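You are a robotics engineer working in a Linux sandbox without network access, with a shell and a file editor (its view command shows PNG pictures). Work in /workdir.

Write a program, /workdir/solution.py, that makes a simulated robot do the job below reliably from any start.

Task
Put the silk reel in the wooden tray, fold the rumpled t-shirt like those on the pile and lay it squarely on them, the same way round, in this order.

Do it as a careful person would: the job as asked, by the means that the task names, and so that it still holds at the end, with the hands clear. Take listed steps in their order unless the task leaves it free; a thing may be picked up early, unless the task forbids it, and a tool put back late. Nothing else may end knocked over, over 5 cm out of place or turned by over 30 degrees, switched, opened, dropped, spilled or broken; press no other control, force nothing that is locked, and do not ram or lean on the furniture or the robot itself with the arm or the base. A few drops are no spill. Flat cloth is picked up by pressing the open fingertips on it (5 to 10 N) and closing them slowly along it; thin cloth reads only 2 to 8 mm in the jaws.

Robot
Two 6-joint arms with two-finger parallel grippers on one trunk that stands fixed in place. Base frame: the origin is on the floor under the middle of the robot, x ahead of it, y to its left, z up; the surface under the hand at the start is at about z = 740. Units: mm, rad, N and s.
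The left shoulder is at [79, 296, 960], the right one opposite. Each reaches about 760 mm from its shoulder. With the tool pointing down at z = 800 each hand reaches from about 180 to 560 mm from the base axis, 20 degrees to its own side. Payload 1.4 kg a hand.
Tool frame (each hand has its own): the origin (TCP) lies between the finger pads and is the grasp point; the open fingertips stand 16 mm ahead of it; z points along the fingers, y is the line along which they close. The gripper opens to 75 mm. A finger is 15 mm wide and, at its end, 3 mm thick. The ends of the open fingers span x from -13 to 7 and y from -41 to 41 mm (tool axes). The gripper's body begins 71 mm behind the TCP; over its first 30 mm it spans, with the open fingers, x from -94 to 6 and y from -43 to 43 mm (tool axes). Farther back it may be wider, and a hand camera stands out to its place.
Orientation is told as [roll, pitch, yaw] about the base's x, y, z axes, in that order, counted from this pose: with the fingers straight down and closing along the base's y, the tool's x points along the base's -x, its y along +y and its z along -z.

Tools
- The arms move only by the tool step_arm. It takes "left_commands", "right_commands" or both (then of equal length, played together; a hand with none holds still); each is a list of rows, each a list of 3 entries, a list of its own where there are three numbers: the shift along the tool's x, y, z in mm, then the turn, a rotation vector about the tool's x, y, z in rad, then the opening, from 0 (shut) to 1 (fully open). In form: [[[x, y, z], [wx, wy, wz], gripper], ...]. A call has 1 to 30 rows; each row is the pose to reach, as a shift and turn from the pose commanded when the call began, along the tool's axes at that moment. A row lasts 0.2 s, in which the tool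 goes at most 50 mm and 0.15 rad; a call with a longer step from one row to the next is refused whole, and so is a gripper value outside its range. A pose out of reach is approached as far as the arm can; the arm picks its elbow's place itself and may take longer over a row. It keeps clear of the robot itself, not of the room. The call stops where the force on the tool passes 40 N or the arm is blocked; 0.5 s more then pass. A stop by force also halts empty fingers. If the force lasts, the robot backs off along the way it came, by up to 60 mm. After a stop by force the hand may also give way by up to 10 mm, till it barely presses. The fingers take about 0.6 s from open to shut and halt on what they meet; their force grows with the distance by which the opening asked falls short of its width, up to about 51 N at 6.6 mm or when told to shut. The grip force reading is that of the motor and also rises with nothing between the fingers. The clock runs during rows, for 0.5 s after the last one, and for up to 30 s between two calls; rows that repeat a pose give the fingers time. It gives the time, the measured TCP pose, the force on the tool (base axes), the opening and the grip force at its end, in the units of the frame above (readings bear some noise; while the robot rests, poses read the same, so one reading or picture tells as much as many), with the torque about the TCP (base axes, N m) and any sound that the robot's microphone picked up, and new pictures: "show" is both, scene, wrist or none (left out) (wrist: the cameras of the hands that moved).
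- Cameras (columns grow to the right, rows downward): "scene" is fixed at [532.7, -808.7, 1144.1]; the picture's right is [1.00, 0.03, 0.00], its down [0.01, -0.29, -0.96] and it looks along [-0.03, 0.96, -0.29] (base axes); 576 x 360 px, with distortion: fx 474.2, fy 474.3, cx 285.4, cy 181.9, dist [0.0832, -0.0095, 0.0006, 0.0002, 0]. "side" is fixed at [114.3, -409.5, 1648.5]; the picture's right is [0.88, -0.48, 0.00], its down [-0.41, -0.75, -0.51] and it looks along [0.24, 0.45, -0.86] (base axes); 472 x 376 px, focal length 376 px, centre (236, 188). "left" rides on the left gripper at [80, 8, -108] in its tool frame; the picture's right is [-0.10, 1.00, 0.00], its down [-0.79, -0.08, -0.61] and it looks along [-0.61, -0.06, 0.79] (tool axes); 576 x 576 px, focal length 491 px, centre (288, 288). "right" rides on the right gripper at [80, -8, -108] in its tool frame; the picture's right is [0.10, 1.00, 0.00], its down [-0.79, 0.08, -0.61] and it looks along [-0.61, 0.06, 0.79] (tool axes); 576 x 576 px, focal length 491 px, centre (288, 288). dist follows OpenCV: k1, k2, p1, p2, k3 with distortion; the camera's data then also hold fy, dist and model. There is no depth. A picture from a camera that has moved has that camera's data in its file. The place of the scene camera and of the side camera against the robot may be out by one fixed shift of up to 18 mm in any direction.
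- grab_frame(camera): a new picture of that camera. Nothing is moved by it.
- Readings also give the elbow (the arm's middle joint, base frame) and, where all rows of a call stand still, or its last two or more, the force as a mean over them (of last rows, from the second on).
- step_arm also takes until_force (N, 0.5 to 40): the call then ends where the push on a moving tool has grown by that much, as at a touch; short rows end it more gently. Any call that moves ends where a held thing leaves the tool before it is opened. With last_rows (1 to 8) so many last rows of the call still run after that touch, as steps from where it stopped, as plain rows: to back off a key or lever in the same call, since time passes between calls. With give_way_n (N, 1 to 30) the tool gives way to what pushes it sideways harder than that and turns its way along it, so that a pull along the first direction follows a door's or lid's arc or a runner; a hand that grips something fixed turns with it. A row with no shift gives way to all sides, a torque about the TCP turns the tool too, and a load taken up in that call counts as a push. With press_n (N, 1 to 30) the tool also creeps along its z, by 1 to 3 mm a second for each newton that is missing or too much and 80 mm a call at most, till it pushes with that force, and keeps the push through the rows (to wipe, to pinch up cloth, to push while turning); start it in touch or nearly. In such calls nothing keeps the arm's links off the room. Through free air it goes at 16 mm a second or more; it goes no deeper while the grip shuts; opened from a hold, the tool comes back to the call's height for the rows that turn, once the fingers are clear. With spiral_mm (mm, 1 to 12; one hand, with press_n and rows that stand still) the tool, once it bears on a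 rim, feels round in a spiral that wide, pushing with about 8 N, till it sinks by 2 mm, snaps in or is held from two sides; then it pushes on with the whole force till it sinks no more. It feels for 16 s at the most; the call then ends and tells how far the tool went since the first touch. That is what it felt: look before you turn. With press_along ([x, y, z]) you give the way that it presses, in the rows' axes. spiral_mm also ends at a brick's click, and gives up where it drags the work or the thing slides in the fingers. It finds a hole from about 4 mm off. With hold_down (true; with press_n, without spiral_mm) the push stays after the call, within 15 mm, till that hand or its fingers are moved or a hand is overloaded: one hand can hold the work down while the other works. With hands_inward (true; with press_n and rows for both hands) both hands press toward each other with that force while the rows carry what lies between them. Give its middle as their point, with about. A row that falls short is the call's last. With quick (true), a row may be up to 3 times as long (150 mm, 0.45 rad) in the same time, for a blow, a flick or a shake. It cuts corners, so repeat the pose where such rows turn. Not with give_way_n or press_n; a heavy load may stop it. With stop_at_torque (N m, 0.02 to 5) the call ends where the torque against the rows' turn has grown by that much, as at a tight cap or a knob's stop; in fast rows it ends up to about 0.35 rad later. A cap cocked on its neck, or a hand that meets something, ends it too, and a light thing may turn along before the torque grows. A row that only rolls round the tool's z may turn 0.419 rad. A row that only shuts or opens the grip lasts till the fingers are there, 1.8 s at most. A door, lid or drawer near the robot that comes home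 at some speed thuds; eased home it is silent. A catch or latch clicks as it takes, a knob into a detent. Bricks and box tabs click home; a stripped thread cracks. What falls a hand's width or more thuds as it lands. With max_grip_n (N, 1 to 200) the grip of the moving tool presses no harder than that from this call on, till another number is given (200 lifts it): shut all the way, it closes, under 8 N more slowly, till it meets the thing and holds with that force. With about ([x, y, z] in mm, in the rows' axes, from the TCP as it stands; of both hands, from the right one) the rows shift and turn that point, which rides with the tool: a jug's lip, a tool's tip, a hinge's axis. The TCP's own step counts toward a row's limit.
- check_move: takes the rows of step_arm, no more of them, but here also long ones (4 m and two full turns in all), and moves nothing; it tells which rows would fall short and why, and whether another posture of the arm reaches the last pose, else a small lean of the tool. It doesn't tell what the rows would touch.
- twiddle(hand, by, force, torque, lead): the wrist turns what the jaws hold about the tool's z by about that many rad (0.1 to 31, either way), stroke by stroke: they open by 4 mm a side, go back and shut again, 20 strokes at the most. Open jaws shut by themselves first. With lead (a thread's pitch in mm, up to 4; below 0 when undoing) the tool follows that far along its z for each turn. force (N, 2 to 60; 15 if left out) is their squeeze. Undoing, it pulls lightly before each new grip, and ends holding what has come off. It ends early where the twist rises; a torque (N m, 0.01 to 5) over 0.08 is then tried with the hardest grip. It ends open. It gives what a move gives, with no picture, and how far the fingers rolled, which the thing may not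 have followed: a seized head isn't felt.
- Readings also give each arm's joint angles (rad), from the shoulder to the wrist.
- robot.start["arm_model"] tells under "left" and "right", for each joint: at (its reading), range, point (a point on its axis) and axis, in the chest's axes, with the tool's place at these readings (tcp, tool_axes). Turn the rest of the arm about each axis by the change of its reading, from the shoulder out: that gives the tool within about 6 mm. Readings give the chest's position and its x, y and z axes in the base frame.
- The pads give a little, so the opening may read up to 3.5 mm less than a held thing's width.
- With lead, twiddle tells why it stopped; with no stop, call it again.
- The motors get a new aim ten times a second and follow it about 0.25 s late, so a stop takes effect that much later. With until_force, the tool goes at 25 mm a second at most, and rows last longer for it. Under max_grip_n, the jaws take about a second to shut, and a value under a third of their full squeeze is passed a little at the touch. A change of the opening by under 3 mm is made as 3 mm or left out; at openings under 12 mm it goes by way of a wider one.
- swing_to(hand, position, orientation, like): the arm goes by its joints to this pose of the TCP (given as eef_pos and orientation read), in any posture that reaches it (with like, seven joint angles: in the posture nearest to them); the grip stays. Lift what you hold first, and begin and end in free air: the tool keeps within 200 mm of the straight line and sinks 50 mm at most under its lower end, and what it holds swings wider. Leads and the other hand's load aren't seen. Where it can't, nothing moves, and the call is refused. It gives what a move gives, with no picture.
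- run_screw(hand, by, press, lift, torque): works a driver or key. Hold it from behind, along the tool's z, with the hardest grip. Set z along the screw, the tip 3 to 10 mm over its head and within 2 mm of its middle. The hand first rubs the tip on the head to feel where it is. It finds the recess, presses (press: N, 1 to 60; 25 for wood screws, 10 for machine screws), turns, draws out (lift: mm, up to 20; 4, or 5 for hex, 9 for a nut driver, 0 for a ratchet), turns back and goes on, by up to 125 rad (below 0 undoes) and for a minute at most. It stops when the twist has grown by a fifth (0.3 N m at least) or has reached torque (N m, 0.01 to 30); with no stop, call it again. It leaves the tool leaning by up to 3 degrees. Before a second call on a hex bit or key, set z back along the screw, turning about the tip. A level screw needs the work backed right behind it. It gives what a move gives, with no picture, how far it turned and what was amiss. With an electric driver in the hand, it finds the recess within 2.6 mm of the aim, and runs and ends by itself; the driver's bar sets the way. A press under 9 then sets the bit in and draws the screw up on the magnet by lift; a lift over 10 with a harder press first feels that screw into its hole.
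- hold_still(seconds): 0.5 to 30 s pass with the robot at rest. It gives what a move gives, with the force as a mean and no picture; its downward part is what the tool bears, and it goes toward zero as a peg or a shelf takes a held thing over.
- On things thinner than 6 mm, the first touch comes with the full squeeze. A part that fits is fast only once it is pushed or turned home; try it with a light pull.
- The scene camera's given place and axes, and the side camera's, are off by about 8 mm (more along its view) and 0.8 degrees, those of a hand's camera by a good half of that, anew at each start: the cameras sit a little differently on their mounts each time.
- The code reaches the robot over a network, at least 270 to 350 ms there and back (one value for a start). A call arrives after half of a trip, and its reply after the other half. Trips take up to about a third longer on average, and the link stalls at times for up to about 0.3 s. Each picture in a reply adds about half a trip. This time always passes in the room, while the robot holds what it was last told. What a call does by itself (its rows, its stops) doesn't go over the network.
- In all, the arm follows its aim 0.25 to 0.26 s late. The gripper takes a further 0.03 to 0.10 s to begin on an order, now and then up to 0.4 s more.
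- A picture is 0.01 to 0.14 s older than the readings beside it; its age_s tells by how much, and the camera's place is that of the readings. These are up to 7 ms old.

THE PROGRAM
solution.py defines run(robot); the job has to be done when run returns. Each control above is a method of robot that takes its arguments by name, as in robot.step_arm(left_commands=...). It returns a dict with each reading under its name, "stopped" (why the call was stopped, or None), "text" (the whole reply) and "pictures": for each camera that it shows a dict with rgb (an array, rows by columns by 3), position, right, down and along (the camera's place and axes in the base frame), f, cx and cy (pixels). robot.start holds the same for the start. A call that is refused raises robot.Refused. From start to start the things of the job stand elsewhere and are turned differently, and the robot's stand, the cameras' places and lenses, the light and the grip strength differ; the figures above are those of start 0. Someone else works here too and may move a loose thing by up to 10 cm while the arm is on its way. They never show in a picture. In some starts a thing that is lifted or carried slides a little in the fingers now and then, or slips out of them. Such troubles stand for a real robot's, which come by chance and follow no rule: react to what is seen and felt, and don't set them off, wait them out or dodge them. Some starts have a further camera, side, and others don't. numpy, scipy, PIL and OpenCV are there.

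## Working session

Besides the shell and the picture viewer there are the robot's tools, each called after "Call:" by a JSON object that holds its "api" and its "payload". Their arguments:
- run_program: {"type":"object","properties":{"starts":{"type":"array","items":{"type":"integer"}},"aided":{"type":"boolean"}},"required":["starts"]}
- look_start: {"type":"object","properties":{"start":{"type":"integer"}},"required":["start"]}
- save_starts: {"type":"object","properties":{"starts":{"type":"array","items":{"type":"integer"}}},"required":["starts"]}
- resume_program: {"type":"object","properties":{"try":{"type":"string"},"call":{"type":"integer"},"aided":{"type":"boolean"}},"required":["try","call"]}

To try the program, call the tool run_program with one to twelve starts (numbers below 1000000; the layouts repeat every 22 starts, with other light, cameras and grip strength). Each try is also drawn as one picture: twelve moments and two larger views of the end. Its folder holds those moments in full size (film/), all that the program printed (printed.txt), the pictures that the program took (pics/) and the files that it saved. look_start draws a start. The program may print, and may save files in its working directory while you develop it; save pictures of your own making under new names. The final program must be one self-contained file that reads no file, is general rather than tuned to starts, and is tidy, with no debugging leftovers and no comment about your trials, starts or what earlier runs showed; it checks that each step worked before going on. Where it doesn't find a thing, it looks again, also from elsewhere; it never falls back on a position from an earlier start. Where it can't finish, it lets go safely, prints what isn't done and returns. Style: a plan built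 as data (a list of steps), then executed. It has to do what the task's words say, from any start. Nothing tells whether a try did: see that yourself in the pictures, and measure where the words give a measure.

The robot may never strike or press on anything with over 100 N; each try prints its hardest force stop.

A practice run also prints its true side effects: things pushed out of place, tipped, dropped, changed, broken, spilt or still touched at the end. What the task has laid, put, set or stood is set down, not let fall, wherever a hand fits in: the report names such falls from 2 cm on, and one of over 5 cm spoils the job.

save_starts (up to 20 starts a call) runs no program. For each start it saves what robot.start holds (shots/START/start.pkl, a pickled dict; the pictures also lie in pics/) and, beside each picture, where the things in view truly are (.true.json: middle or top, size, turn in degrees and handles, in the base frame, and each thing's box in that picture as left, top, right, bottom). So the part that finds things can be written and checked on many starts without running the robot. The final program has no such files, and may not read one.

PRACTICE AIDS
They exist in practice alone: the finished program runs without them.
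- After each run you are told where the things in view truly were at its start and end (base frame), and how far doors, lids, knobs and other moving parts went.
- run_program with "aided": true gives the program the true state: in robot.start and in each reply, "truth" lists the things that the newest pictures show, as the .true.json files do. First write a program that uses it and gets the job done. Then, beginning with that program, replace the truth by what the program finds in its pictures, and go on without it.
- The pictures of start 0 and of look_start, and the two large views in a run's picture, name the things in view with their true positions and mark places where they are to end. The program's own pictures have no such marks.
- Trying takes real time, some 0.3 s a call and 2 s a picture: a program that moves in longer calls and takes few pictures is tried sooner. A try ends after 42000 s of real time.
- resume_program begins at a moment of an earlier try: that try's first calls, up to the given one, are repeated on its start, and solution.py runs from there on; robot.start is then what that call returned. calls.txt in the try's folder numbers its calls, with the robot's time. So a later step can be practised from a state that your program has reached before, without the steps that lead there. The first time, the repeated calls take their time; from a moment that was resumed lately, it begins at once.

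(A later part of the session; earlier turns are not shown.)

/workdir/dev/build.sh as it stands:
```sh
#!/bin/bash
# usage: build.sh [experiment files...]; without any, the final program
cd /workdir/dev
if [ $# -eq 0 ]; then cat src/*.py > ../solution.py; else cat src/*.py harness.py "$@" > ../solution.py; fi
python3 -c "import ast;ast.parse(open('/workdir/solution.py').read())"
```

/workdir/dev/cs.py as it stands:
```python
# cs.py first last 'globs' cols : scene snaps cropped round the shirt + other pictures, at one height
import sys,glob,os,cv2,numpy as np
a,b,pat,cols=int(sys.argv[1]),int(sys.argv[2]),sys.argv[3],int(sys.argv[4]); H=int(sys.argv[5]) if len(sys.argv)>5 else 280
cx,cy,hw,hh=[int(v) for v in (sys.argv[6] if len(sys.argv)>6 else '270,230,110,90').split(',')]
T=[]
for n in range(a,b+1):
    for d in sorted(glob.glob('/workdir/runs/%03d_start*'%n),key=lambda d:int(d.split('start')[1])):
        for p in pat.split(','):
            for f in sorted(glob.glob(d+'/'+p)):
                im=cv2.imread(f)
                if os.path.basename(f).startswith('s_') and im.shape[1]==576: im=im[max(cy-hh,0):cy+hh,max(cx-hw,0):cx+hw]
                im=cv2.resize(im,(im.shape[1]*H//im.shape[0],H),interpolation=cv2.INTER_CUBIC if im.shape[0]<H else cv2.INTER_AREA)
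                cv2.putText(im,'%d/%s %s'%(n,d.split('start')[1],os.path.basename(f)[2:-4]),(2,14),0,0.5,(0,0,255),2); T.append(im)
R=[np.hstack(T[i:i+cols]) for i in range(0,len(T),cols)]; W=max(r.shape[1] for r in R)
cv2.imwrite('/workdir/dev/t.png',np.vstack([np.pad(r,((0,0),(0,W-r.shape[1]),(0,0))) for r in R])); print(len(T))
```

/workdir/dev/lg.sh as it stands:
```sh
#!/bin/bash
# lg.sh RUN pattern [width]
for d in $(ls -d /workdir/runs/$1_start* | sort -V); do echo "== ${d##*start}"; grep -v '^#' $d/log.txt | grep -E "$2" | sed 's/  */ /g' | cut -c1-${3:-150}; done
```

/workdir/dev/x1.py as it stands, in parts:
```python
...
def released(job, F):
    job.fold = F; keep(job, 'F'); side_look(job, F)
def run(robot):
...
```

```bash
cd /workdir/dev && for n in 067 068 069 070; do ./lg.sh $n 'SAYS|FAILED|CHECK|stop|pinch|seen|hang|side|hold|Trace|Error' 220; done; python3 cs.py 67 70 'h_*,v_*,o_*_c.jpg' 4 300
```

```text
== 0
 pinch l-2 r-4 l off[7,-3,-1] ang[54,-19,-2] w3.7 r off[-7,2,-2] ang[51,10,2] w4.2
 hanging 14 l off[6,-3,-1] ang[40,8,-12] w3.7 r off[-5,3,-1] ang[46,5,6] w4.1 sides [193,331,148,346] top 195 TRUE [[248,-53],[257,30],[506,-42],[511,21],[575,20]]
 hold l off[7,-5,3] ang[48,11,-9] w3.7 r off[-9,2,-1] ang[47,23,5] w4.1
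 side sides [196,165,194,185] top 63 TRUE [[-56,-68],[-48,17],[-17,-58],[1,0],[6,21]] neck z 28.0
 seen 4 area 36 a -117..71 [-110,99] [-109,95] [-110,96] [-109,94] sides [196,165,194,185] top 63 TRUE [[-111,-56],[-103,29],[-72,-46],[-54,12],[-49,33]]
== 3
 pinch l+0 r-10 l off[7,-2,-2] ang[55,-18,-2] w5.9 r off[-7,3,-4] ang[51,22,2] w5.2
 hanging 14 l off[4,0,1] ang[42,10,-14] w3.5 r off[-5,3,0] ang[47,4,7] w4.9 sides [201,326,124,346] top 199 TRUE [[272,-114],[274,1],[529,-68],[523,-8],[599,-14]]
 hold l off[7,-5,4] ang[50,12,-12] w3.5 r off[-7,5,-1] ang[48,25,6] w4.9
 side sides [223,148,207,164] top 67 TRUE [[-28,-129],[-34,-13],[-35,-71],[1,-18],[21,-14]] neck z 24.0
 seen 4 area 39 a -126..71 [-87,90] [-137,88] [-139,85] [-139,81] sides [223,148,207,164] top 67 TRUE [[-83,-117],[-89,-1],[-90,-59],[-54,-6],[-34,-2]]
 SAYS Did not manage to fold it in half.
 FAILED
== 13
 pinch l+0 r-4 l off[5,-4,0] ang[60,4,-1] w3.3 r off[-7,5,-3] ang[54,-11,2] w3.4
 hanging 14 l off[9,1,0] ang[38,-19,-28] w3.1 r off[-7,4,-3] ang[54,17,1] w3.4 sides [180,317,135,341] top 201 TRUE [[270,29],[279,91],[531,-32],[503,53],[585,9]]
 hold l off[6,-4,2] ang[57,26,-8] w3.1 r off[-8,3,-4] ang[57,14,1] w3.4
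 side sides [232,159,197,140] top 66 TRUE [[-54,18],[-27,83],[-28,-48],[-50,44],[-4,9]] neck z 29.0
25 CHECK left hand would fall short: row 22 (row 22: the arm would meet the other arm; short by 8.0 mm and 0.035 rad; another posture of the arm reaches the last pose)
26 CHECK left hand would fall short: row 27 (row 27: the arm would meet the other arm; short by 3.0 mm and 0.017 rad; another posture of the arm reaches the last pose)
 seen 4 area 37 a -125..69 [-79,102] [-81,146] [-73,142] [-70,136] sides [232,159,197,140] top 66 TRUE [[-109,30],[-82,95],[-83,-36],[-105,56],[-59,21]]
 SAYS Did not manage to fold it in half.
 FAILED
== 2
 pinch l-6 r-4 l off[6,-7,2] ang[43,19,-3] w1.3 r off[-6,-1,-4] ang[51,3,2] w3.1
 pinch l-8 l off[2,-7,2] ang[44,20,-3] w0.0
 pinch l-4 l off[3,-5,2] ang[44,20,-3] w2.1
 hanging 44 l off[2,-1,-3] ang[41,18,-10] w2.1 r off[0,2,1] ang[45,3,6] w3.1 sides [185,348,144,340] top 178 TRUE [[218,-27],[244,48],[501,-36],[473,47],[554,-10]]
 hold l off[2,-3,2] ang[47,12,-16] w2.1 r off[-5,4,1] ang[46,23,2] w3.1
 side sides [186,189,186,196] top 60 TRUE [[-69,-42],[-46,34],[20,-39],[76,-6],[-70,-22]] neck z 15.0
 seen 4 area 37 a -124..89 [-88,95] [-84,104] [-85,108] [-78,112] sides [186,189,186,196] top 60 TRUE [[-124,-30],[-101,46],[-35,-27],[21,6],[-125,-10]]
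16
```

View /workdir/dev/t.png

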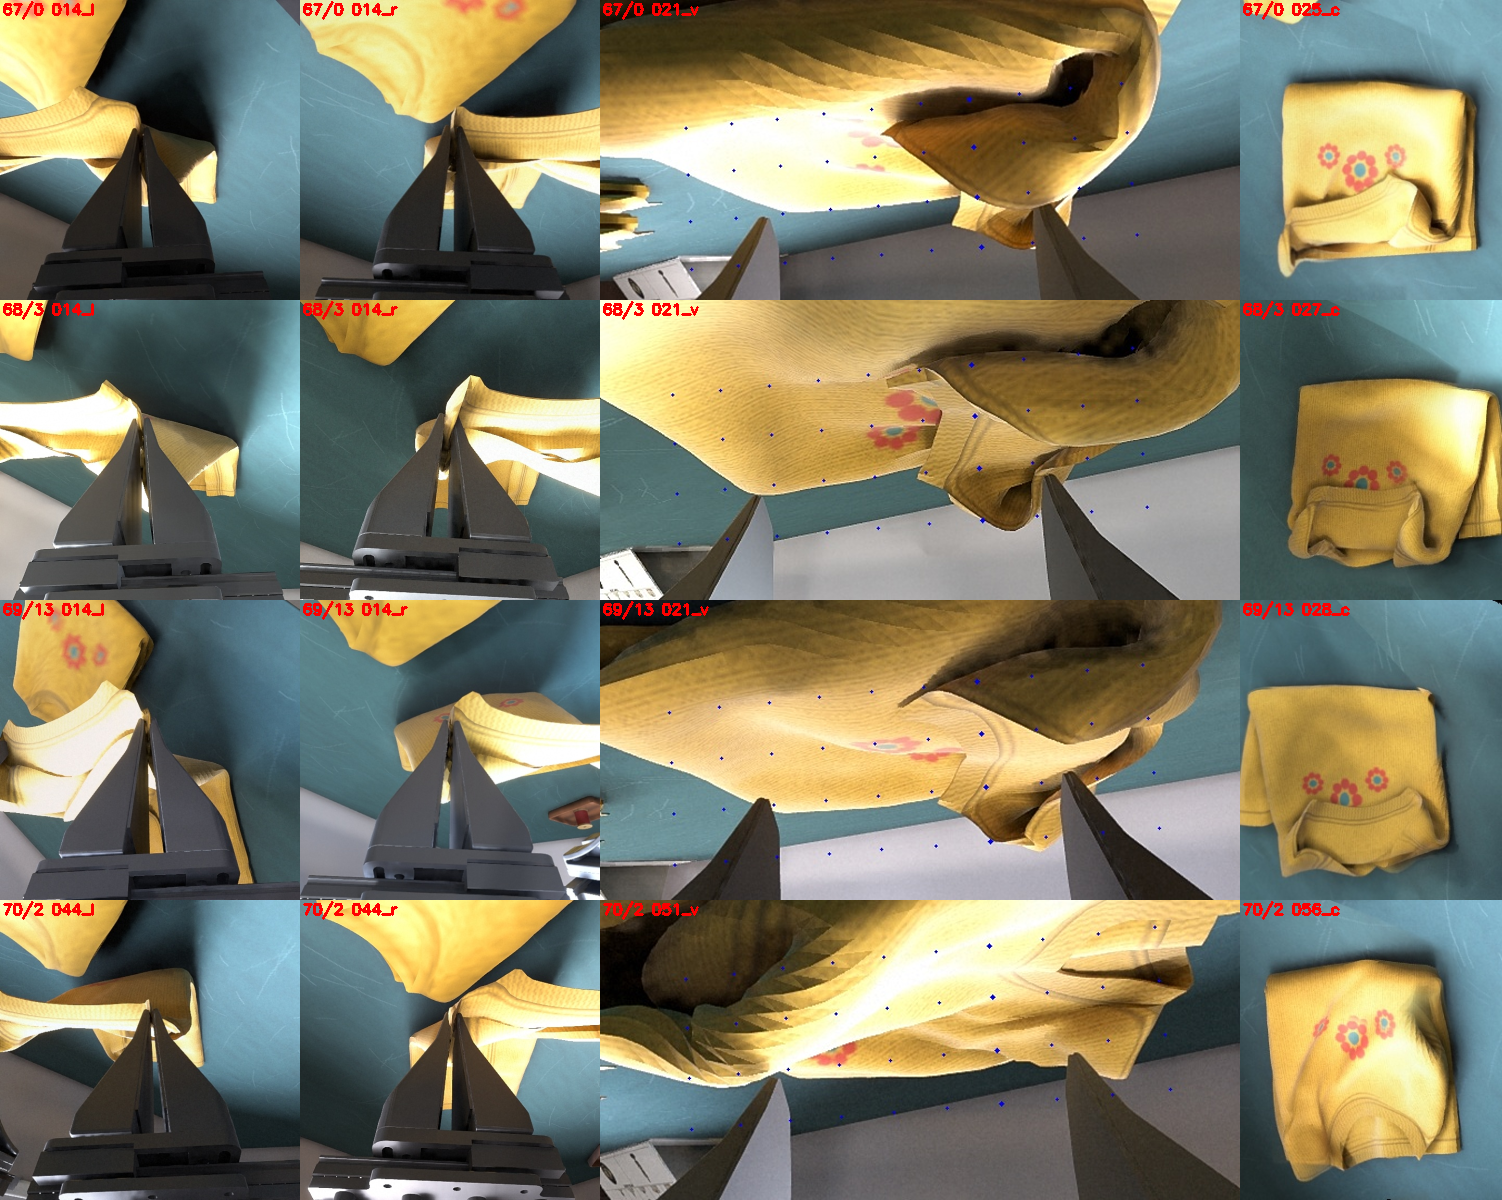

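```bash
cd /workdir/dev && python3 - <<'E'
import cv2,glob,numpy as np
T=[]
for s in (0,1,2,3,5,9,11,13,15,17,19,20):
    f=sorted(glob.glob(f'../runs/066_start{s}/o_*_b.jpg'))[0]; im=cv2.imread(f)[30:190,20:270]
    im=cv2.resize(im,None,fx=1.6,fy=1.6,interpolation=cv2.INTER_CUBIC); cv2.putText(im,str(s),(2,14),0,.5,(0,0,255),2); T.append(im)
cv2.imwrite('t.png',np.vstack([np.hstack(T[i:i+4]) for i in (0,4,8)]))
E
python3 cs.py 66 66 'p_*_C*' 8 200 >/dev/null; cp t.png t2.png; python3 - <<'E'
import cv2,glob,numpy as np
T=[]
for s in (0,1,2,3,5,9,11,13,15,17,19,20):
    f=sorted(glob.glob(f'/workdir/runs/066_start{s}/o_*_b.jpg'))[0]; im=cv2.imread(f)[30:190,20:270]
    im=cv2.resize(im,None,fx=1.6,fy=1.6,interpolation=cv2.INTER_CUBIC); cv2.putText(im,str(s),(2,14),0,.5,(0,0,255),2); T.append(im)
a=np.vstack([np.hstack(T[i:i+4]) for i in (0,4,8)]); b=cv2.imread('/workdir/dev/t2.png')
cv2.imwrite('/workdir/dev/t.png',np.vstack([a,b[:,:1600]]))
E
```

```text
(no output)
```

View /workdir/dev/t.png

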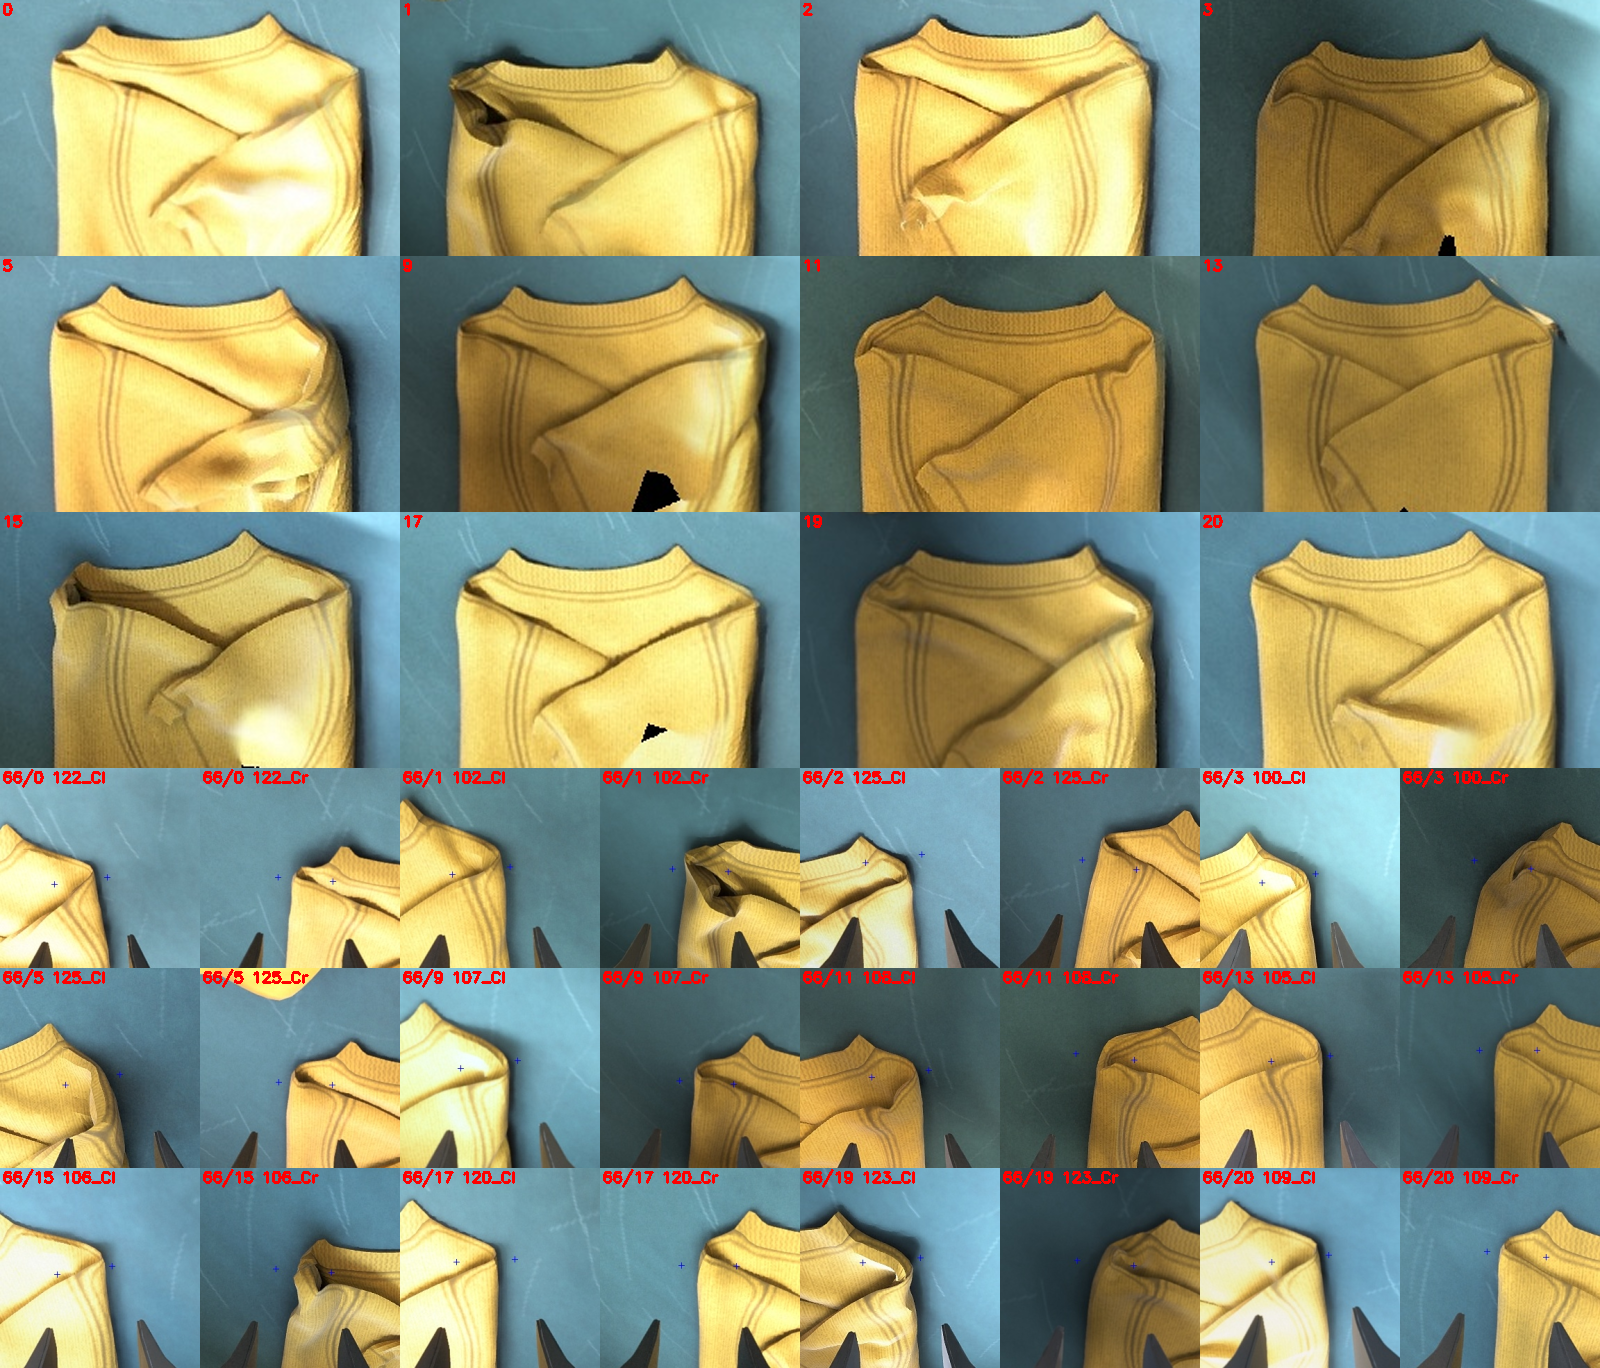

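```bash
cd /workdir/dev && sed -i "s/    job.fold = F; keep(job, 'F'); side_look(job, F)/    job.fold = F; keep(job, 'F')/" x1.py && ./build.sh x1.py && cat > queue.txt <<'E'
066_start0 B C TRIES=1;C.update(back=6)
066_start3 B C TRIES=1;C.update(back=6)
066_start13 B C TRIES=1;C.update(back=6)
066_start0 B C TRIES=1;C.update(back=6,lag=97,lean=0.5)
066_start13 B C TRIES=1;C.update(back=10,lag=97,lean=0.5)
E
```

```text
(no output)
```

Call:
{"api": "resume_program", "payload": {"try": "066_start0", "call": 120, "aided": true}}

```text
start 0: the program ran to its end; ended at 258 s after 32 calls; force stops 0; side effects: none; picture: runs/071_start0/film.png
truly, at the start (base frame, mm): silk reel middle [666.0, -145.0, 761.0], turned -50.0 degrees; wooden tray top [285.0, 405.0, 744.0], turned -107.0 degrees; rumpled t-shirt middle [372.0, 119.0, 748.0], its own corners (two of the hem, then the upper outer ends) [[300.0, 270.0, 742.0], [173.0, 49.0, 742.0], [415.0, -121.0, 743.0], [429.0, 317.0, 741.0]], the middle of its top edge [547.0, 110.0, 742.0], 67% lying open; folded yellow t-shirt middle [338.0, -267.0, 771.0], turned -89.0 degrees; folded yellow t-shirt middle [349.0, -274.0, 750.0], turned -91.0 degrees; neck disc middle [319.0, -555.0, 744.0], turned -90.0 degrees; wooden tray middle [285.0, 405.0, 750.0], turned -107.0 degrees
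truly, at the end (base frame, mm): silk reel middle [290.0, 416.0, 766.0], turned 58.0 degrees; wooden tray top [285.0, 405.0, 744.0], turned -107.0 degrees; rumpled t-shirt middle [463.0, 14.0, 754.0], its own corners (two of the hem, then the upper outer ends) [[452.0, 115.0, 750.0], [517.0, 61.0, 746.0], [440.0, 16.0, 745.0], [484.0, 44.0, 746.0]], the middle of its top edge [519.0, 6.0, 768.0], 28% lying open; folded yellow t-shirt middle [338.0, -267.0, 771.0], turned -89.0 degrees; folded yellow t-shirt middle [349.0, -274.0, 750.0], turned -91.0 degrees; wooden tray middle [285.0, 405.0, 750.0], turned -107.0 degrees
```

Call:
{"api": "resume_program", "payload": {"try": "066_start3", "call": 98, "aided": true}}

```text
start 3: the program ran to its end; ended at 268 s after 62 calls; force stops 0; side effects: none; picture: runs/072_start3/film.png
truly, at the start (base frame, mm): silk reel middle [546.0, -187.0, 761.0], turned -90.0 degrees; wooden tray top [260.0, 352.0, 744.0], turned -127.0 degrees; rumpled t-shirt middle [408.0, 34.0, 748.0], its own corners (two of the hem, then the upper outer ends) [[295.0, 159.0, 742.0], [238.0, -90.0, 742.0], [519.0, -182.0, 743.0], [405.0, 241.0, 741.0]], the middle of its top edge [578.0, 77.0, 742.0], 67% lying open; folded yellow t-shirt middle [338.0, -367.0, 771.0], turned -89.0 degrees; folded yellow t-shirt middle [349.0, -374.0, 750.0], turned -91.0 degrees; wooden tray middle [260.0, 352.0, 750.0], turned -127.0 degrees
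truly, at the end (base frame, mm): silk reel middle [258.0, 367.0, 766.0], turned 42.0 degrees; wooden tray top [261.0, 354.0, 744.0], turned -127.0 degrees; rumpled t-shirt middle [493.0, -14.0, 754.0], its own corners (two of the hem, then the upper outer ends) [[420.0, 86.0, 751.0], [525.0, 30.0, 746.0], [513.0, 65.0, 750.0], [534.0, -3.0, 754.0]], the middle of its top edge [524.0, -28.0, 762.0], 29% lying open; folded yellow t-shirt middle [338.0, -367.0, 771.0], turned -89.0 degrees; folded yellow t-shirt middle [349.0, -374.0, 750.0], turned -91.0 degrees; wooden tray middle [261.0, 354.0, 750.0], turned -127.0 degrees
```

Call:
{"api": "resume_program", "payload": {"try": "066_start13", "call": 103, "aided": true}}

```text
start 13: the program ran to its end; ended at 247 s after 27 calls; force stops 0; side effects: none; picture: runs/073_start13/film.png
truly, at the start (base frame, mm): silk reel middle [580.0, -335.0, 761.0], turned -115.0 degrees; wooden tray top [361.0, 220.0, 744.0], turned -62.0 degrees; rumpled t-shirt middle [443.0, -45.0, 748.0], its own corners (two of the hem, then the upper outer ends) [[372.0, 107.0, 742.0], [244.0, -115.0, 742.0], [485.0, -285.0, 743.0], [501.0, 153.0, 741.0]], the middle of its top edge [618.0, -55.0, 742.0], 68% lying open; wooden tray middle [361.0, 220.0, 750.0], turned -62.0 degrees; folded yellow t-shirt middle [388.0, -467.0, 771.0], turned -89.0 degrees; folded yellow t-shirt middle [399.0, -474.0, 750.0], turned -91.0 degrees
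truly, at the end (base frame, mm): silk reel middle [364.0, 223.0, 766.0], turned -50.0 degrees; wooden tray top [361.0, 220.0, 744.0], turned -62.0 degrees; rumpled t-shirt middle [502.0, -145.0, 754.0], its own corners (two of the hem, then the upper outer ends) [[539.0, -87.0, 748.0], [580.0, -146.0, 746.0], [464.0, -75.0, 745.0], [541.0, -120.0, 747.0]], the middle of its top edge [506.0, -107.0, 768.0], 29% lying open; folded yellow t-shirt middle [388.0, -467.0, 771.0], turned -89.0 degrees; wooden tray middle [361.0, 220.0, 750.0], turned -62.0 degrees; folded yellow t-shirt middle [399.0, -474.0, 750.0], turned -91.0 degrees
```

Call:
{"api": "resume_program", "payload": {"try": "066_start0", "call": 120, "aided": true}}

```text
start 0: the program ran to its end; ended at 254 s after 25 calls; force stops 0; side effects: none; picture: runs/074_start0/film.png
truly, at the start (base frame, mm): silk reel middle [666.0, -145.0, 761.0], turned -50.0 degrees; wooden tray top [285.0, 405.0, 744.0], turned -107.0 degrees; rumpled t-shirt middle [372.0, 119.0, 748.0], its own corners (two of the hem, then the upper outer ends) [[300.0, 270.0, 742.0], [173.0, 49.0, 742.0], [415.0, -121.0, 743.0], [429.0, 317.0, 741.0]], the middle of its top edge [547.0, 110.0, 742.0], 67% lying open; folded yellow t-shirt middle [338.0, -267.0, 771.0], turned -89.0 degrees; folded yellow t-shirt middle [349.0, -274.0, 750.0], turned -91.0 degrees; neck disc middle [319.0, -555.0, 744.0], turned -90.0 degrees; wooden tray middle [285.0, 405.0, 750.0], turned -107.0 degrees
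truly, at the end (base frame, mm): silk reel middle [290.0, 416.0, 766.0], turned 58.0 degrees; wooden tray top [285.0, 405.0, 744.0], turned -107.0 degrees; rumpled t-shirt middle [474.0, 16.0, 754.0], its own corners (two of the hem, then the upper outer ends) [[488.0, 131.0, 751.0], [550.0, 72.0, 747.0], [435.0, 1.0, 746.0], [493.0, 11.0, 746.0]], the middle of its top edge [535.0, 22.0, 773.0], 29% lying open; folded yellow t-shirt middle [338.0, -267.0, 771.0], turned -89.0 degrees; folded yellow t-shirt middle [349.0, -274.0, 750.0], turned -91.0 degrees; wooden tray middle [285.0, 405.0, 750.0], turned -107.0 degrees
```

Call:
{"api": "resume_program", "payload": {"try": "066_start13", "call": 103, "aided": true}}

```text
start 13: the program ran to its end; ended at 254 s after 28 calls; force stops 0; side effects: none; picture: runs/075_start13/film.png
truly, at the start (base frame, mm): silk reel middle [580.0, -335.0, 761.0], turned -115.0 degrees; wooden tray top [361.0, 220.0, 744.0], turned -62.0 degrees; rumpled t-shirt middle [443.0, -45.0, 748.0], its own corners (two of the hem, then the upper outer ends) [[372.0, 107.0, 742.0], [244.0, -115.0, 742.0], [485.0, -285.0, 743.0], [501.0, 153.0, 741.0]], the middle of its top edge [618.0, -55.0, 742.0], 68% lying open; wooden tray middle [361.0, 220.0, 750.0], turned -62.0 degrees; folded yellow t-shirt middle [388.0, -467.0, 771.0], turned -89.0 degrees; folded yellow t-shirt middle [399.0, -474.0, 750.0], turned -91.0 degrees
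truly, at the end (base frame, mm): silk reel middle [364.0, 223.0, 766.0], turned -50.0 degrees; wooden tray top [361.0, 220.0, 744.0], turned -62.0 degrees; rumpled t-shirt middle [505.0, -136.0, 754.0], its own corners (two of the hem, then the upper outer ends) [[546.0, -70.0, 754.0], [580.0, -122.0, 745.0], [488.0, -70.0, 753.0], [514.0, -103.0, 748.0]], the middle of its top edge [517.0, -108.0, 772.0], 28% lying open; wooden tray middle [361.0, 220.0, 750.0], turned -62.0 degrees; folded yellow t-shirt middle [388.0, -467.0, 771.0], turned -89.0 degrees; folded yellow t-shirt middle [399.0, -474.0, 750.0], turned -91.0 degrees
```

```bash
cd /workdir/dev; for n in 071 072 073 074 075; do ./lg.sh $n 'SAYS|pinch|seen|hang|side|hold|Trace|Error' 220; done; python3 cs.py 71 75 'h_*,o_*_c.jpg' 6 260
```

```text
== 0
 pinch l-8 r-20 l off[5,-1,-1] ang[56,-19,-1] w3.6 r off[-7,2,-1] ang[44,20,1] w2.6
 hanging 20 l off[5,-3,1] ang[40,9,-16] w3.4 r off[-5,1,-1] ang[45,6,8] w2.6 sides [193,339,139,336] top 199 TRUE [[251,-86],[258,-4],[515,-53],[503,3],[578,19]]
 hold l off[5,-2,4] ang[49,14,-18] w3.4 r off[-9,3,1] ang[46,23,14] w2.6
 seen 4 area 39 a -116..74 [-140,89] [-143,91] [-138,88] [-135,82] sides [242,148,199,171] top 56 TRUE [[-96,-93],[-102,-8],[-16,-33],[-67,-21],[-63,31]]
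 SAYS Did not manage to fold it in half.
== 3
 pinch l-4 r-12 l off[-5,1,1] ang[24,38,0] w0.0 r off[-5,1,-5] ang[51,13,1] w4.5
 pinch l-6 l off[-10,10,2] ang[44,37,-6] w1.2
 pinch l-22 l off[10,-3,-2] ang[60,-17,-2] w5.9
 hanging 50 l off[1,1,-2] ang[43,8,-19] w5.6 r off[-1,-1,-1] ang[45,9,16] w4.2 sides [201,349,96,336] top 196 TRUE [[291,-134],[282,-18],[538,-49],[533,6],[602,4]]
 hold l off[4,-3,3] ang[49,18,-13] w5.7 r off[-5,-1,-2] ang[44,30,21] w4.2
 seen 4 area 41 a -132..68 [-78,98] [-138,88] [-155,88] [-145,86] sides [254,127,210,159] top 50 TRUE [[-59,-139],[-86,-23],[-104,-55],[-67,5],[-42,14]]
 SAYS Did not manage to fold it in half.
== 13
 pinch l-4 r-12 l off[5,-3,-1] ang[62,0,-1] w4.0 r off[-7,5,-3] ang[49,-13,3] w5.0
 hanging 14 l off[7,0,2] ang[38,-22,-30] w3.8 r off[-5,5,-3] ang[54,19,3] w4.3 sides [181,313,135,333] top 208 TRUE [[278,28],[285,92],[546,-28],[499,56],[588,11]]
 hold l off[4,-2,-1] ang[58,27,-9] w3.8 r off[-9,4,-3] ang[57,13,2] w4.3
 seen 4 area 39 a -125..76 [-87,94] [-88,151] [-76,147] [-72,139] sides [243,168,199,129] top 65 TRUE [[-104,33],[-77,100],[-72,-36],[-77,53],[-69,17]]
 SAYS Did not manage to fold it in half.
== 0
 pinch l-8 r-20 l off[7,-4,-1] ang[55,-20,-2] w4.2 r off[-7,1,-2] ang[46,17,1] w3.6
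 hanging 14 l off[6,-4,0] ang[40,3,-16] w3.9 r off[-4,2,0] ang[45,-3,9] w3.4 sides [194,345,142,338] top 194 TRUE [[243,-74],[251,8],[511,-49],[521,9],[578,19]]
 hold l off[4,-2,4] ang[47,-18,-10] w4.1 r off[-9,4,-1] ang[47,20,-3] w3.6
 seen 4 area 40 a -125..77 [-134,91] [-131,94] [-129,96] [-128,88] sides [220,168,196,187] top 54 TRUE [[-118,-77],[-117,8],[13,-27],[-34,9],[-71,32]]
 SAYS Did not manage to fold it in half.
== 13
 pinch l-2 r-8 l off[4,-4,0] ang[61,2,-2] w3.9 r off[-4,5,-3] ang[52,-12,2] w4.6
 hanging 14 l off[7,1,0] ang[38,-25,-29] w3.8 r off[-5,4,-2] ang[54,11,6] w4.3 sides [181,323,138,349] top 196 TRUE [[264,15],[273,79],[541,-29],[507,57],[588,9]]
 hold l off[8,-4,1] ang[59,5,-12] w3.8 r off[-4,2,-2] ang[51,26,19] w4.3
 seen 4 area 39 a -128..86 [-72,108] [-84,139] [-78,134] [-78,124] sides [223,158,195,156] top 58 TRUE [[-107,30],[-82,87],[-75,-18],[-61,21],[-59,27]]
 SAYS Did not manage to fold it in half.
15
```

View /workdir/dev/t.png

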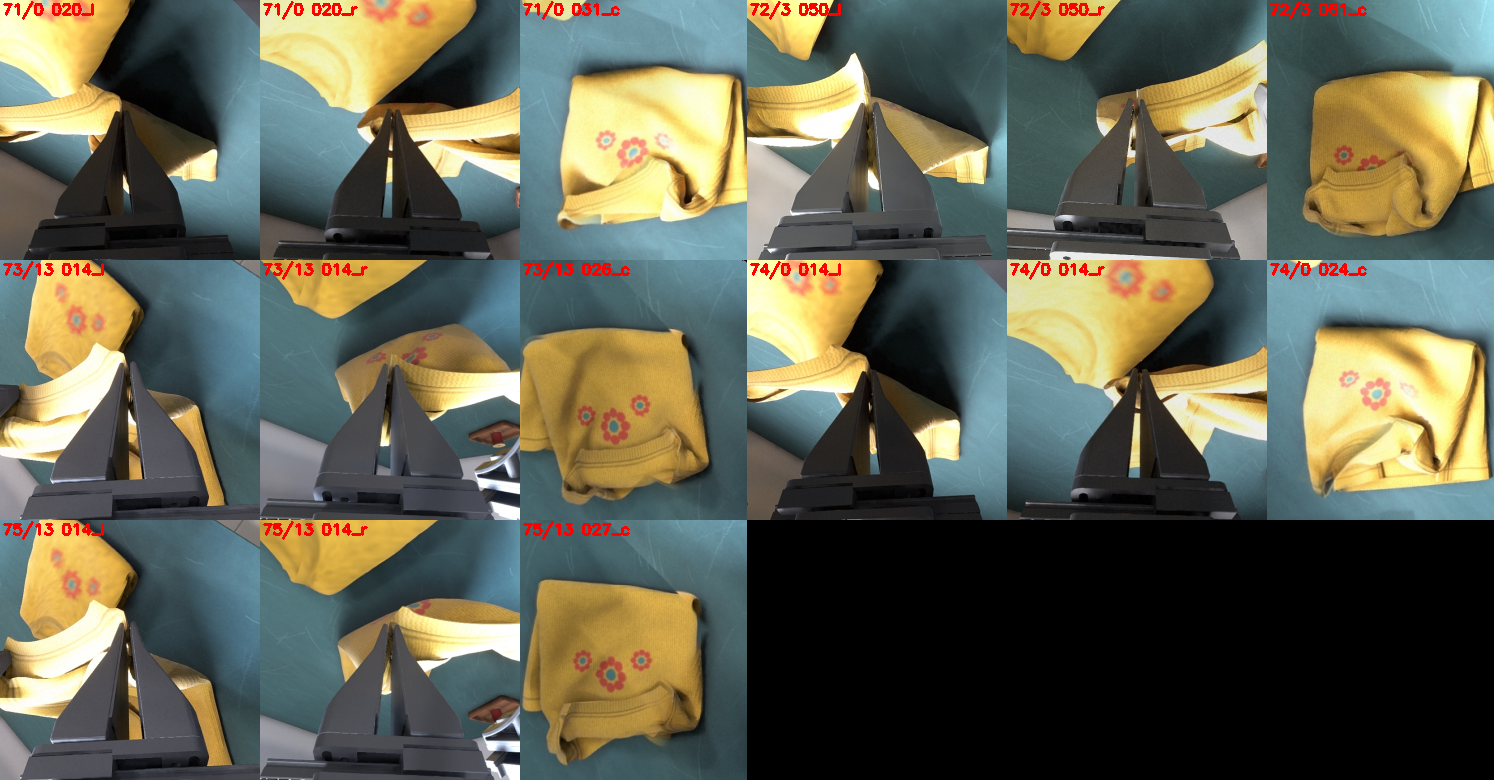

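```bash
cd /workdir/runs && for d in 0[0-6]*_start*; do n=${d%%_*}; if [ "$n" != "$p" ]; then echo "$d $(ls -d ${n}_* | wc -l) $(head -1 $d/log.txt 2>/dev/null | cut -c1-150) | $(ls $d | grep -c 'jpg\|png')"; fi; p=$n; done; ls /workdir/dev /workdir/dev/old
```

```text
003_start0 1  | 1
004_start15 1  | 1
005_start15 6  | 1
006_start103 10 D along a | 7
007_start0 11  | 1
008_start0 10 ('p', 32, 355, 30, 1) | 18
009_start0 4 1 swing_to real 1 t 1.1    | 1
010_start0 11 (372, 102, 150, 150, 0) | 2
011_start0 11 (170, 200, 0, 'along', 44, 5, 8, 9) | 13
012_start119 11 (14, (90, 22), 25, (0, 12, 44)) | 1
013_start119 11 (135, 'mid', 'C2') | 4
014_start16 12 ('mid', (2, 32), (90, 2, 36, 9)) | 15
015_start16 12 (22, (25, 4, 24), (13, 22), (16, 28, 9, 180)) | 19
016_start26 1 pat(tap, rig, F, L) | 5
017_start4 1 by_fold(tap, rig, F, L, pile, 0, 12, 40) | 3
018_start4 1 by_fold(tap, rig, F, L, pile, 90, 16, 36) | 8
019_start0 12 SNAPS={"D"}; | 12
020_start1 1 019_start1 R A.update(inset=9)  | 5
021_start1 1 019_start1 R A.update(inset=14,ropening=44)  | 4
022_start11 1 019_start11 R A.update(inset=9)  | 4
023_start11 1 019_start11 R A.update(inset=4)  | 4
024_start19 1 019_start19 R A.update(inset=9,ropening=40,force=9)  | 4
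025_start0 1 019_start0 B C.update(rise=0.12)  | 6
026_start9 1 019_start9 B C.update(rise=0.12)  | 5
027_start0 1 019_start0 B C.update(rise=0.05,inset=14,opening=36)  | 6
028_start9 1 019_start9 B C.update(rise=0.05,inset=14,opening=36)  | 6
029_start0 1 019_start0 B C.update(rise=0.0)  | 6
030_start9 1 019_start9 B C.update(rise=0.0)  | 8
031_start0 1 019_start0 B C.update(rise=0.1)  | 6
032_start1 1 019_start1 R A.update(inset=9,ropening=44,force=10)  | 5
033_start1 1 019_start1 R A.update(inset=6,ropening=56,force=10)  | 5
034_start1 1 019_start1 R A.update(inset=9,ropening=40,force=14)  | 5
035_start0 1 019_start0 B CLOSE={'C'};C.update(left=(33,12,26,0))  | 14
036_start9 1 019_start9 B CLOSE={'C'};C.update(left=(33,12,26,0))  | 11
037_start0 1 019_start0 B CLOSE={'C'};C.update(left=(20,16,26,0.3))  | 31
038_start9 1 019_start9 B CLOSE={'C'};C.update(left=(20,16,26,0.3))  | 31
039_start9 1 019_start9 B TRIES=1;MODE='dab';C.update(left=(20,16,26,0))  | 8
040_start9 1 019_start9 B TRIES=1;MODE='pinch';C.update(left=(20,16,26,0))  | 9
041_start9 1 019_start9 B TRIES=1;CLOSE={'C'};C.update(left=(48,22,30,0))  | 11
042_start9 1 019_start9 B TRIES=1;CLOSE={'C'};C.update(left=(16,26,30,0.05))  | 8
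043_start9 1 019_start9 B TRIES=1;CLOSE={'C'};C.update(left=(16,26,30,0.05),force=14)  | 11
044_start0 1 019_start0 B TRIES=1;CLOSE={'C'};C.update(left=(16,26,30,0.05))  | 11
045_start0 1 019_start0 B TRIES=1;CLOSE={'C'};C.update(left=(16,32,42,0.05),force=10)  | 8
046_start9 1 019_start9 B TRIES=1;CLOSE={'C'};C.update(cross=(12,12,36,0.4,-0.7))  | 8
047_start0 1 019_start0 B TRIES=1;CLOSE={'C'};C.update(cross=(12,12,36,0.4,-0.7))  | 8
048_start9 1 019_start9 B TRIES=1;CLOSE={'C'};C.update(left=(14,26,34,0.12),spread=3)  | 8
049_start0 1 019_start0 B TRIES=1;CLOSE={'C'};C.update(left=(14,26,34,0.12),spread=3)  | 8
050_start9 1 019_start9 B TRIES=1;CLOSE={'C'}  | 8
051_start0 1 019_start0 B TRIES=1;CLOSE={'C'}  | 8
052_start13 1 019_start13 B TRIES=1;CLOSE={'C'};C.update(back=18,lean=(0.2,-0.7))  | 8
053_start15 1 019_start15 B TRIES=1;CLOSE={'C'};C.update(back=18,lean=(0.2,-0.7))  | 8
054_start0 12 SNAPS={"D"} | 5
055_start20 1 054_start20 B TRIES=1;SNAPS={'C'};C.update(snap=1,slack=18)  | 6
056_start20 1 054_start20 B TRIES=1;SNAPS={'C'};C.update(snap=1,slack=18,back=12,lean=(0.55,-0.7))  | 6
057_start20 1 054_start20 B TRIES=1;SNAPS={'C'};C.update(snap=1,gap=22,sweep=45,end=20,outward=0)  | 6
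058_start20 1 054_start20 B TRIES=1;C.update(twist=(1.1,1.1,1.1),back=14)  | 4
059_start20 1 054_start20 B TRIES=1;C.update(mixed=(20,16,26),back=14,lean=(0.4,-0.7))  | 4
060_start20 1 054_start20 B TRIES=1;C.update(stroke=(24,75,45,30,'left'))  | 4
061_start20 1 054_start20 B TRIES=1;SNAPS={'D'}  | 11
062_start9 1 054_start9 B TRIES=1;SNAPS={'D'};C.update(stroke=(24,75,45,60,'right'),lean=0)  | 7
063_start20 1 054_start20 B TRIES=1;SNAPS={'D'}  | 10
064_start9 1 054_start9 B TRIES=1;SNAPS={'D'}  | 10
065_start19 1 054_start19 B TRIES=1;SNAPS={'D'}  | 10
066_start0 12  | 17
067_start0 1 066_start0 B TRIES=1  | 7
068_start3 1 066_start3 B TRIES=1  | 8
069_start13 1 066_start13 B TRIES=1  | 8
/workdir/dev:
base0.py
bot1.py
build.sh
cal0.py
cal1.py
cal2.py
checks.pkl
col.pkl
col.py
colr.pkl
cs.py
ed.py
exp1.py
exp10.py
exp11.py
exp12.py
exp13.py
exp14.py
exp2.py
exp3.py
exp4.py
exp5.py
exp6.py
exp7.py
exp8.py
exp9.py
fake.py
fitcol.py
fitcol2.py
fitcol3.py
geo.pkl
geo0.pkl
geo1.pkl
harness.py
kin0.py
kp.py
layouts.json
lg.sh
lr.sh
m_005_start2.pkl
m_005_start3.pkl
m_005_start37.pkl
m_005_start9.pkl
mktruth.py
mm.py
mont.py
old
q1.py
queue.txt
rec.py
room.py
rr.py
scene0.png
scene1.png
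show.py
side0.png
side1.png
src
summ.py
t.png
t1.png
t2.png
t_005_start2.png
t_005_start3.png
t_005_start37.png
t_005_start9.png
tc.py
tcal.py
tcol.py
tcol2.py
tcol3.py
tcolr.py
tf.py
tf2.py
tfail.py
tfail2.py
tfail3.py
tgeo.py
tgeo2.py
tips.py
tk.py
tm.py
tplace.py
tplan.py
tpost.py
tr1.py
tr2.py
tsag.py
tside.py
vis.py
w.png
x1.py
x1_plans.txt
x2.py
xcommon.py
xfold.py
xgrip.py
xres.py
zs.py

/workdir/dev/old:
82_fold_mixed.py
src1
src2
src3
src4
src_a
xcommon.py
```

```bash
cd /workdir/dev && python3 cs.py 25 59 'o_*_c.jpg' 9 190; ls ../runs/015_start16 ../runs/014_start16 ../runs/018_start4 ../runs/012_start119 ../runs/013_start119
```

```text
36
../runs/012_start119:
cal.pkl
calls.txt
film
film.png
log.txt
pics
printed.txt
rec.pkl
solution.py

../runs/013_start119:
cal.pkl
calls.txt
film
film.png
log.txt
o_039_a.jpg
pics
printed.txt
rec.pkl
s_028_hang_scene.jpg
s_040_a_scene.jpg
solution.py

../runs/014_start16:
cal.pkl
calls.txt
film
film.png
log.txt
o_038_a.jpg
o_059_b.jpg
o_081_c.jpg
o_999_end.jpg
pics
printed.txt
rec.pkl
s_039_a_scene.jpg
s_050_b0_scene.jpg
s_060_b_scene.jpg
s_071_c1_scene.jpg
s_074_c2_scene.jpg
s_082_c_scene.jpg
s_093_d0_scene.jpg
s_097_d1_scene.jpg
s_101_d2_scene.jpg
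s_109_end_scene.jpg
solution.py

../runs/015_start16:
cal.pkl
calls.txt
film
film.png
log.txt
o_039_a.jpg
o_058_b.jpg
o_090_c.jpg
o_999_end.jpg
p_041_Bl.jpg
p_041_Br.jpg
p_060_Sl.jpg
p_060_Sr.jpg
p_071_Sl.jpg
p_092_Dl.jpg
p_092_Dr.jpg
pics
printed.txt
rec.pkl
s_028_hang_scene.jpg
s_080_c1_scene.jpg
s_083_c2_scene.jpg
s_101_d0_scene.jpg
s_104_d1_scene.jpg
s_107_d2_scene.jpg
s_115_end_scene.jpg
solution.py
state_a.pkl
state_b.pkl
state_c.pkl

../runs/018_start4:
calls.txt
film
film.png
log.txt
o_999_end.jpg
p_004_Dl.jpg
p_004_Dr.jpg
pics
printed.txt
rec.pkl
s_013_d0_scene.jpg
s_016_d1_scene.jpg
s_019_d2_scene.jpg
s_027_end_scene.jpg
solution.py
```

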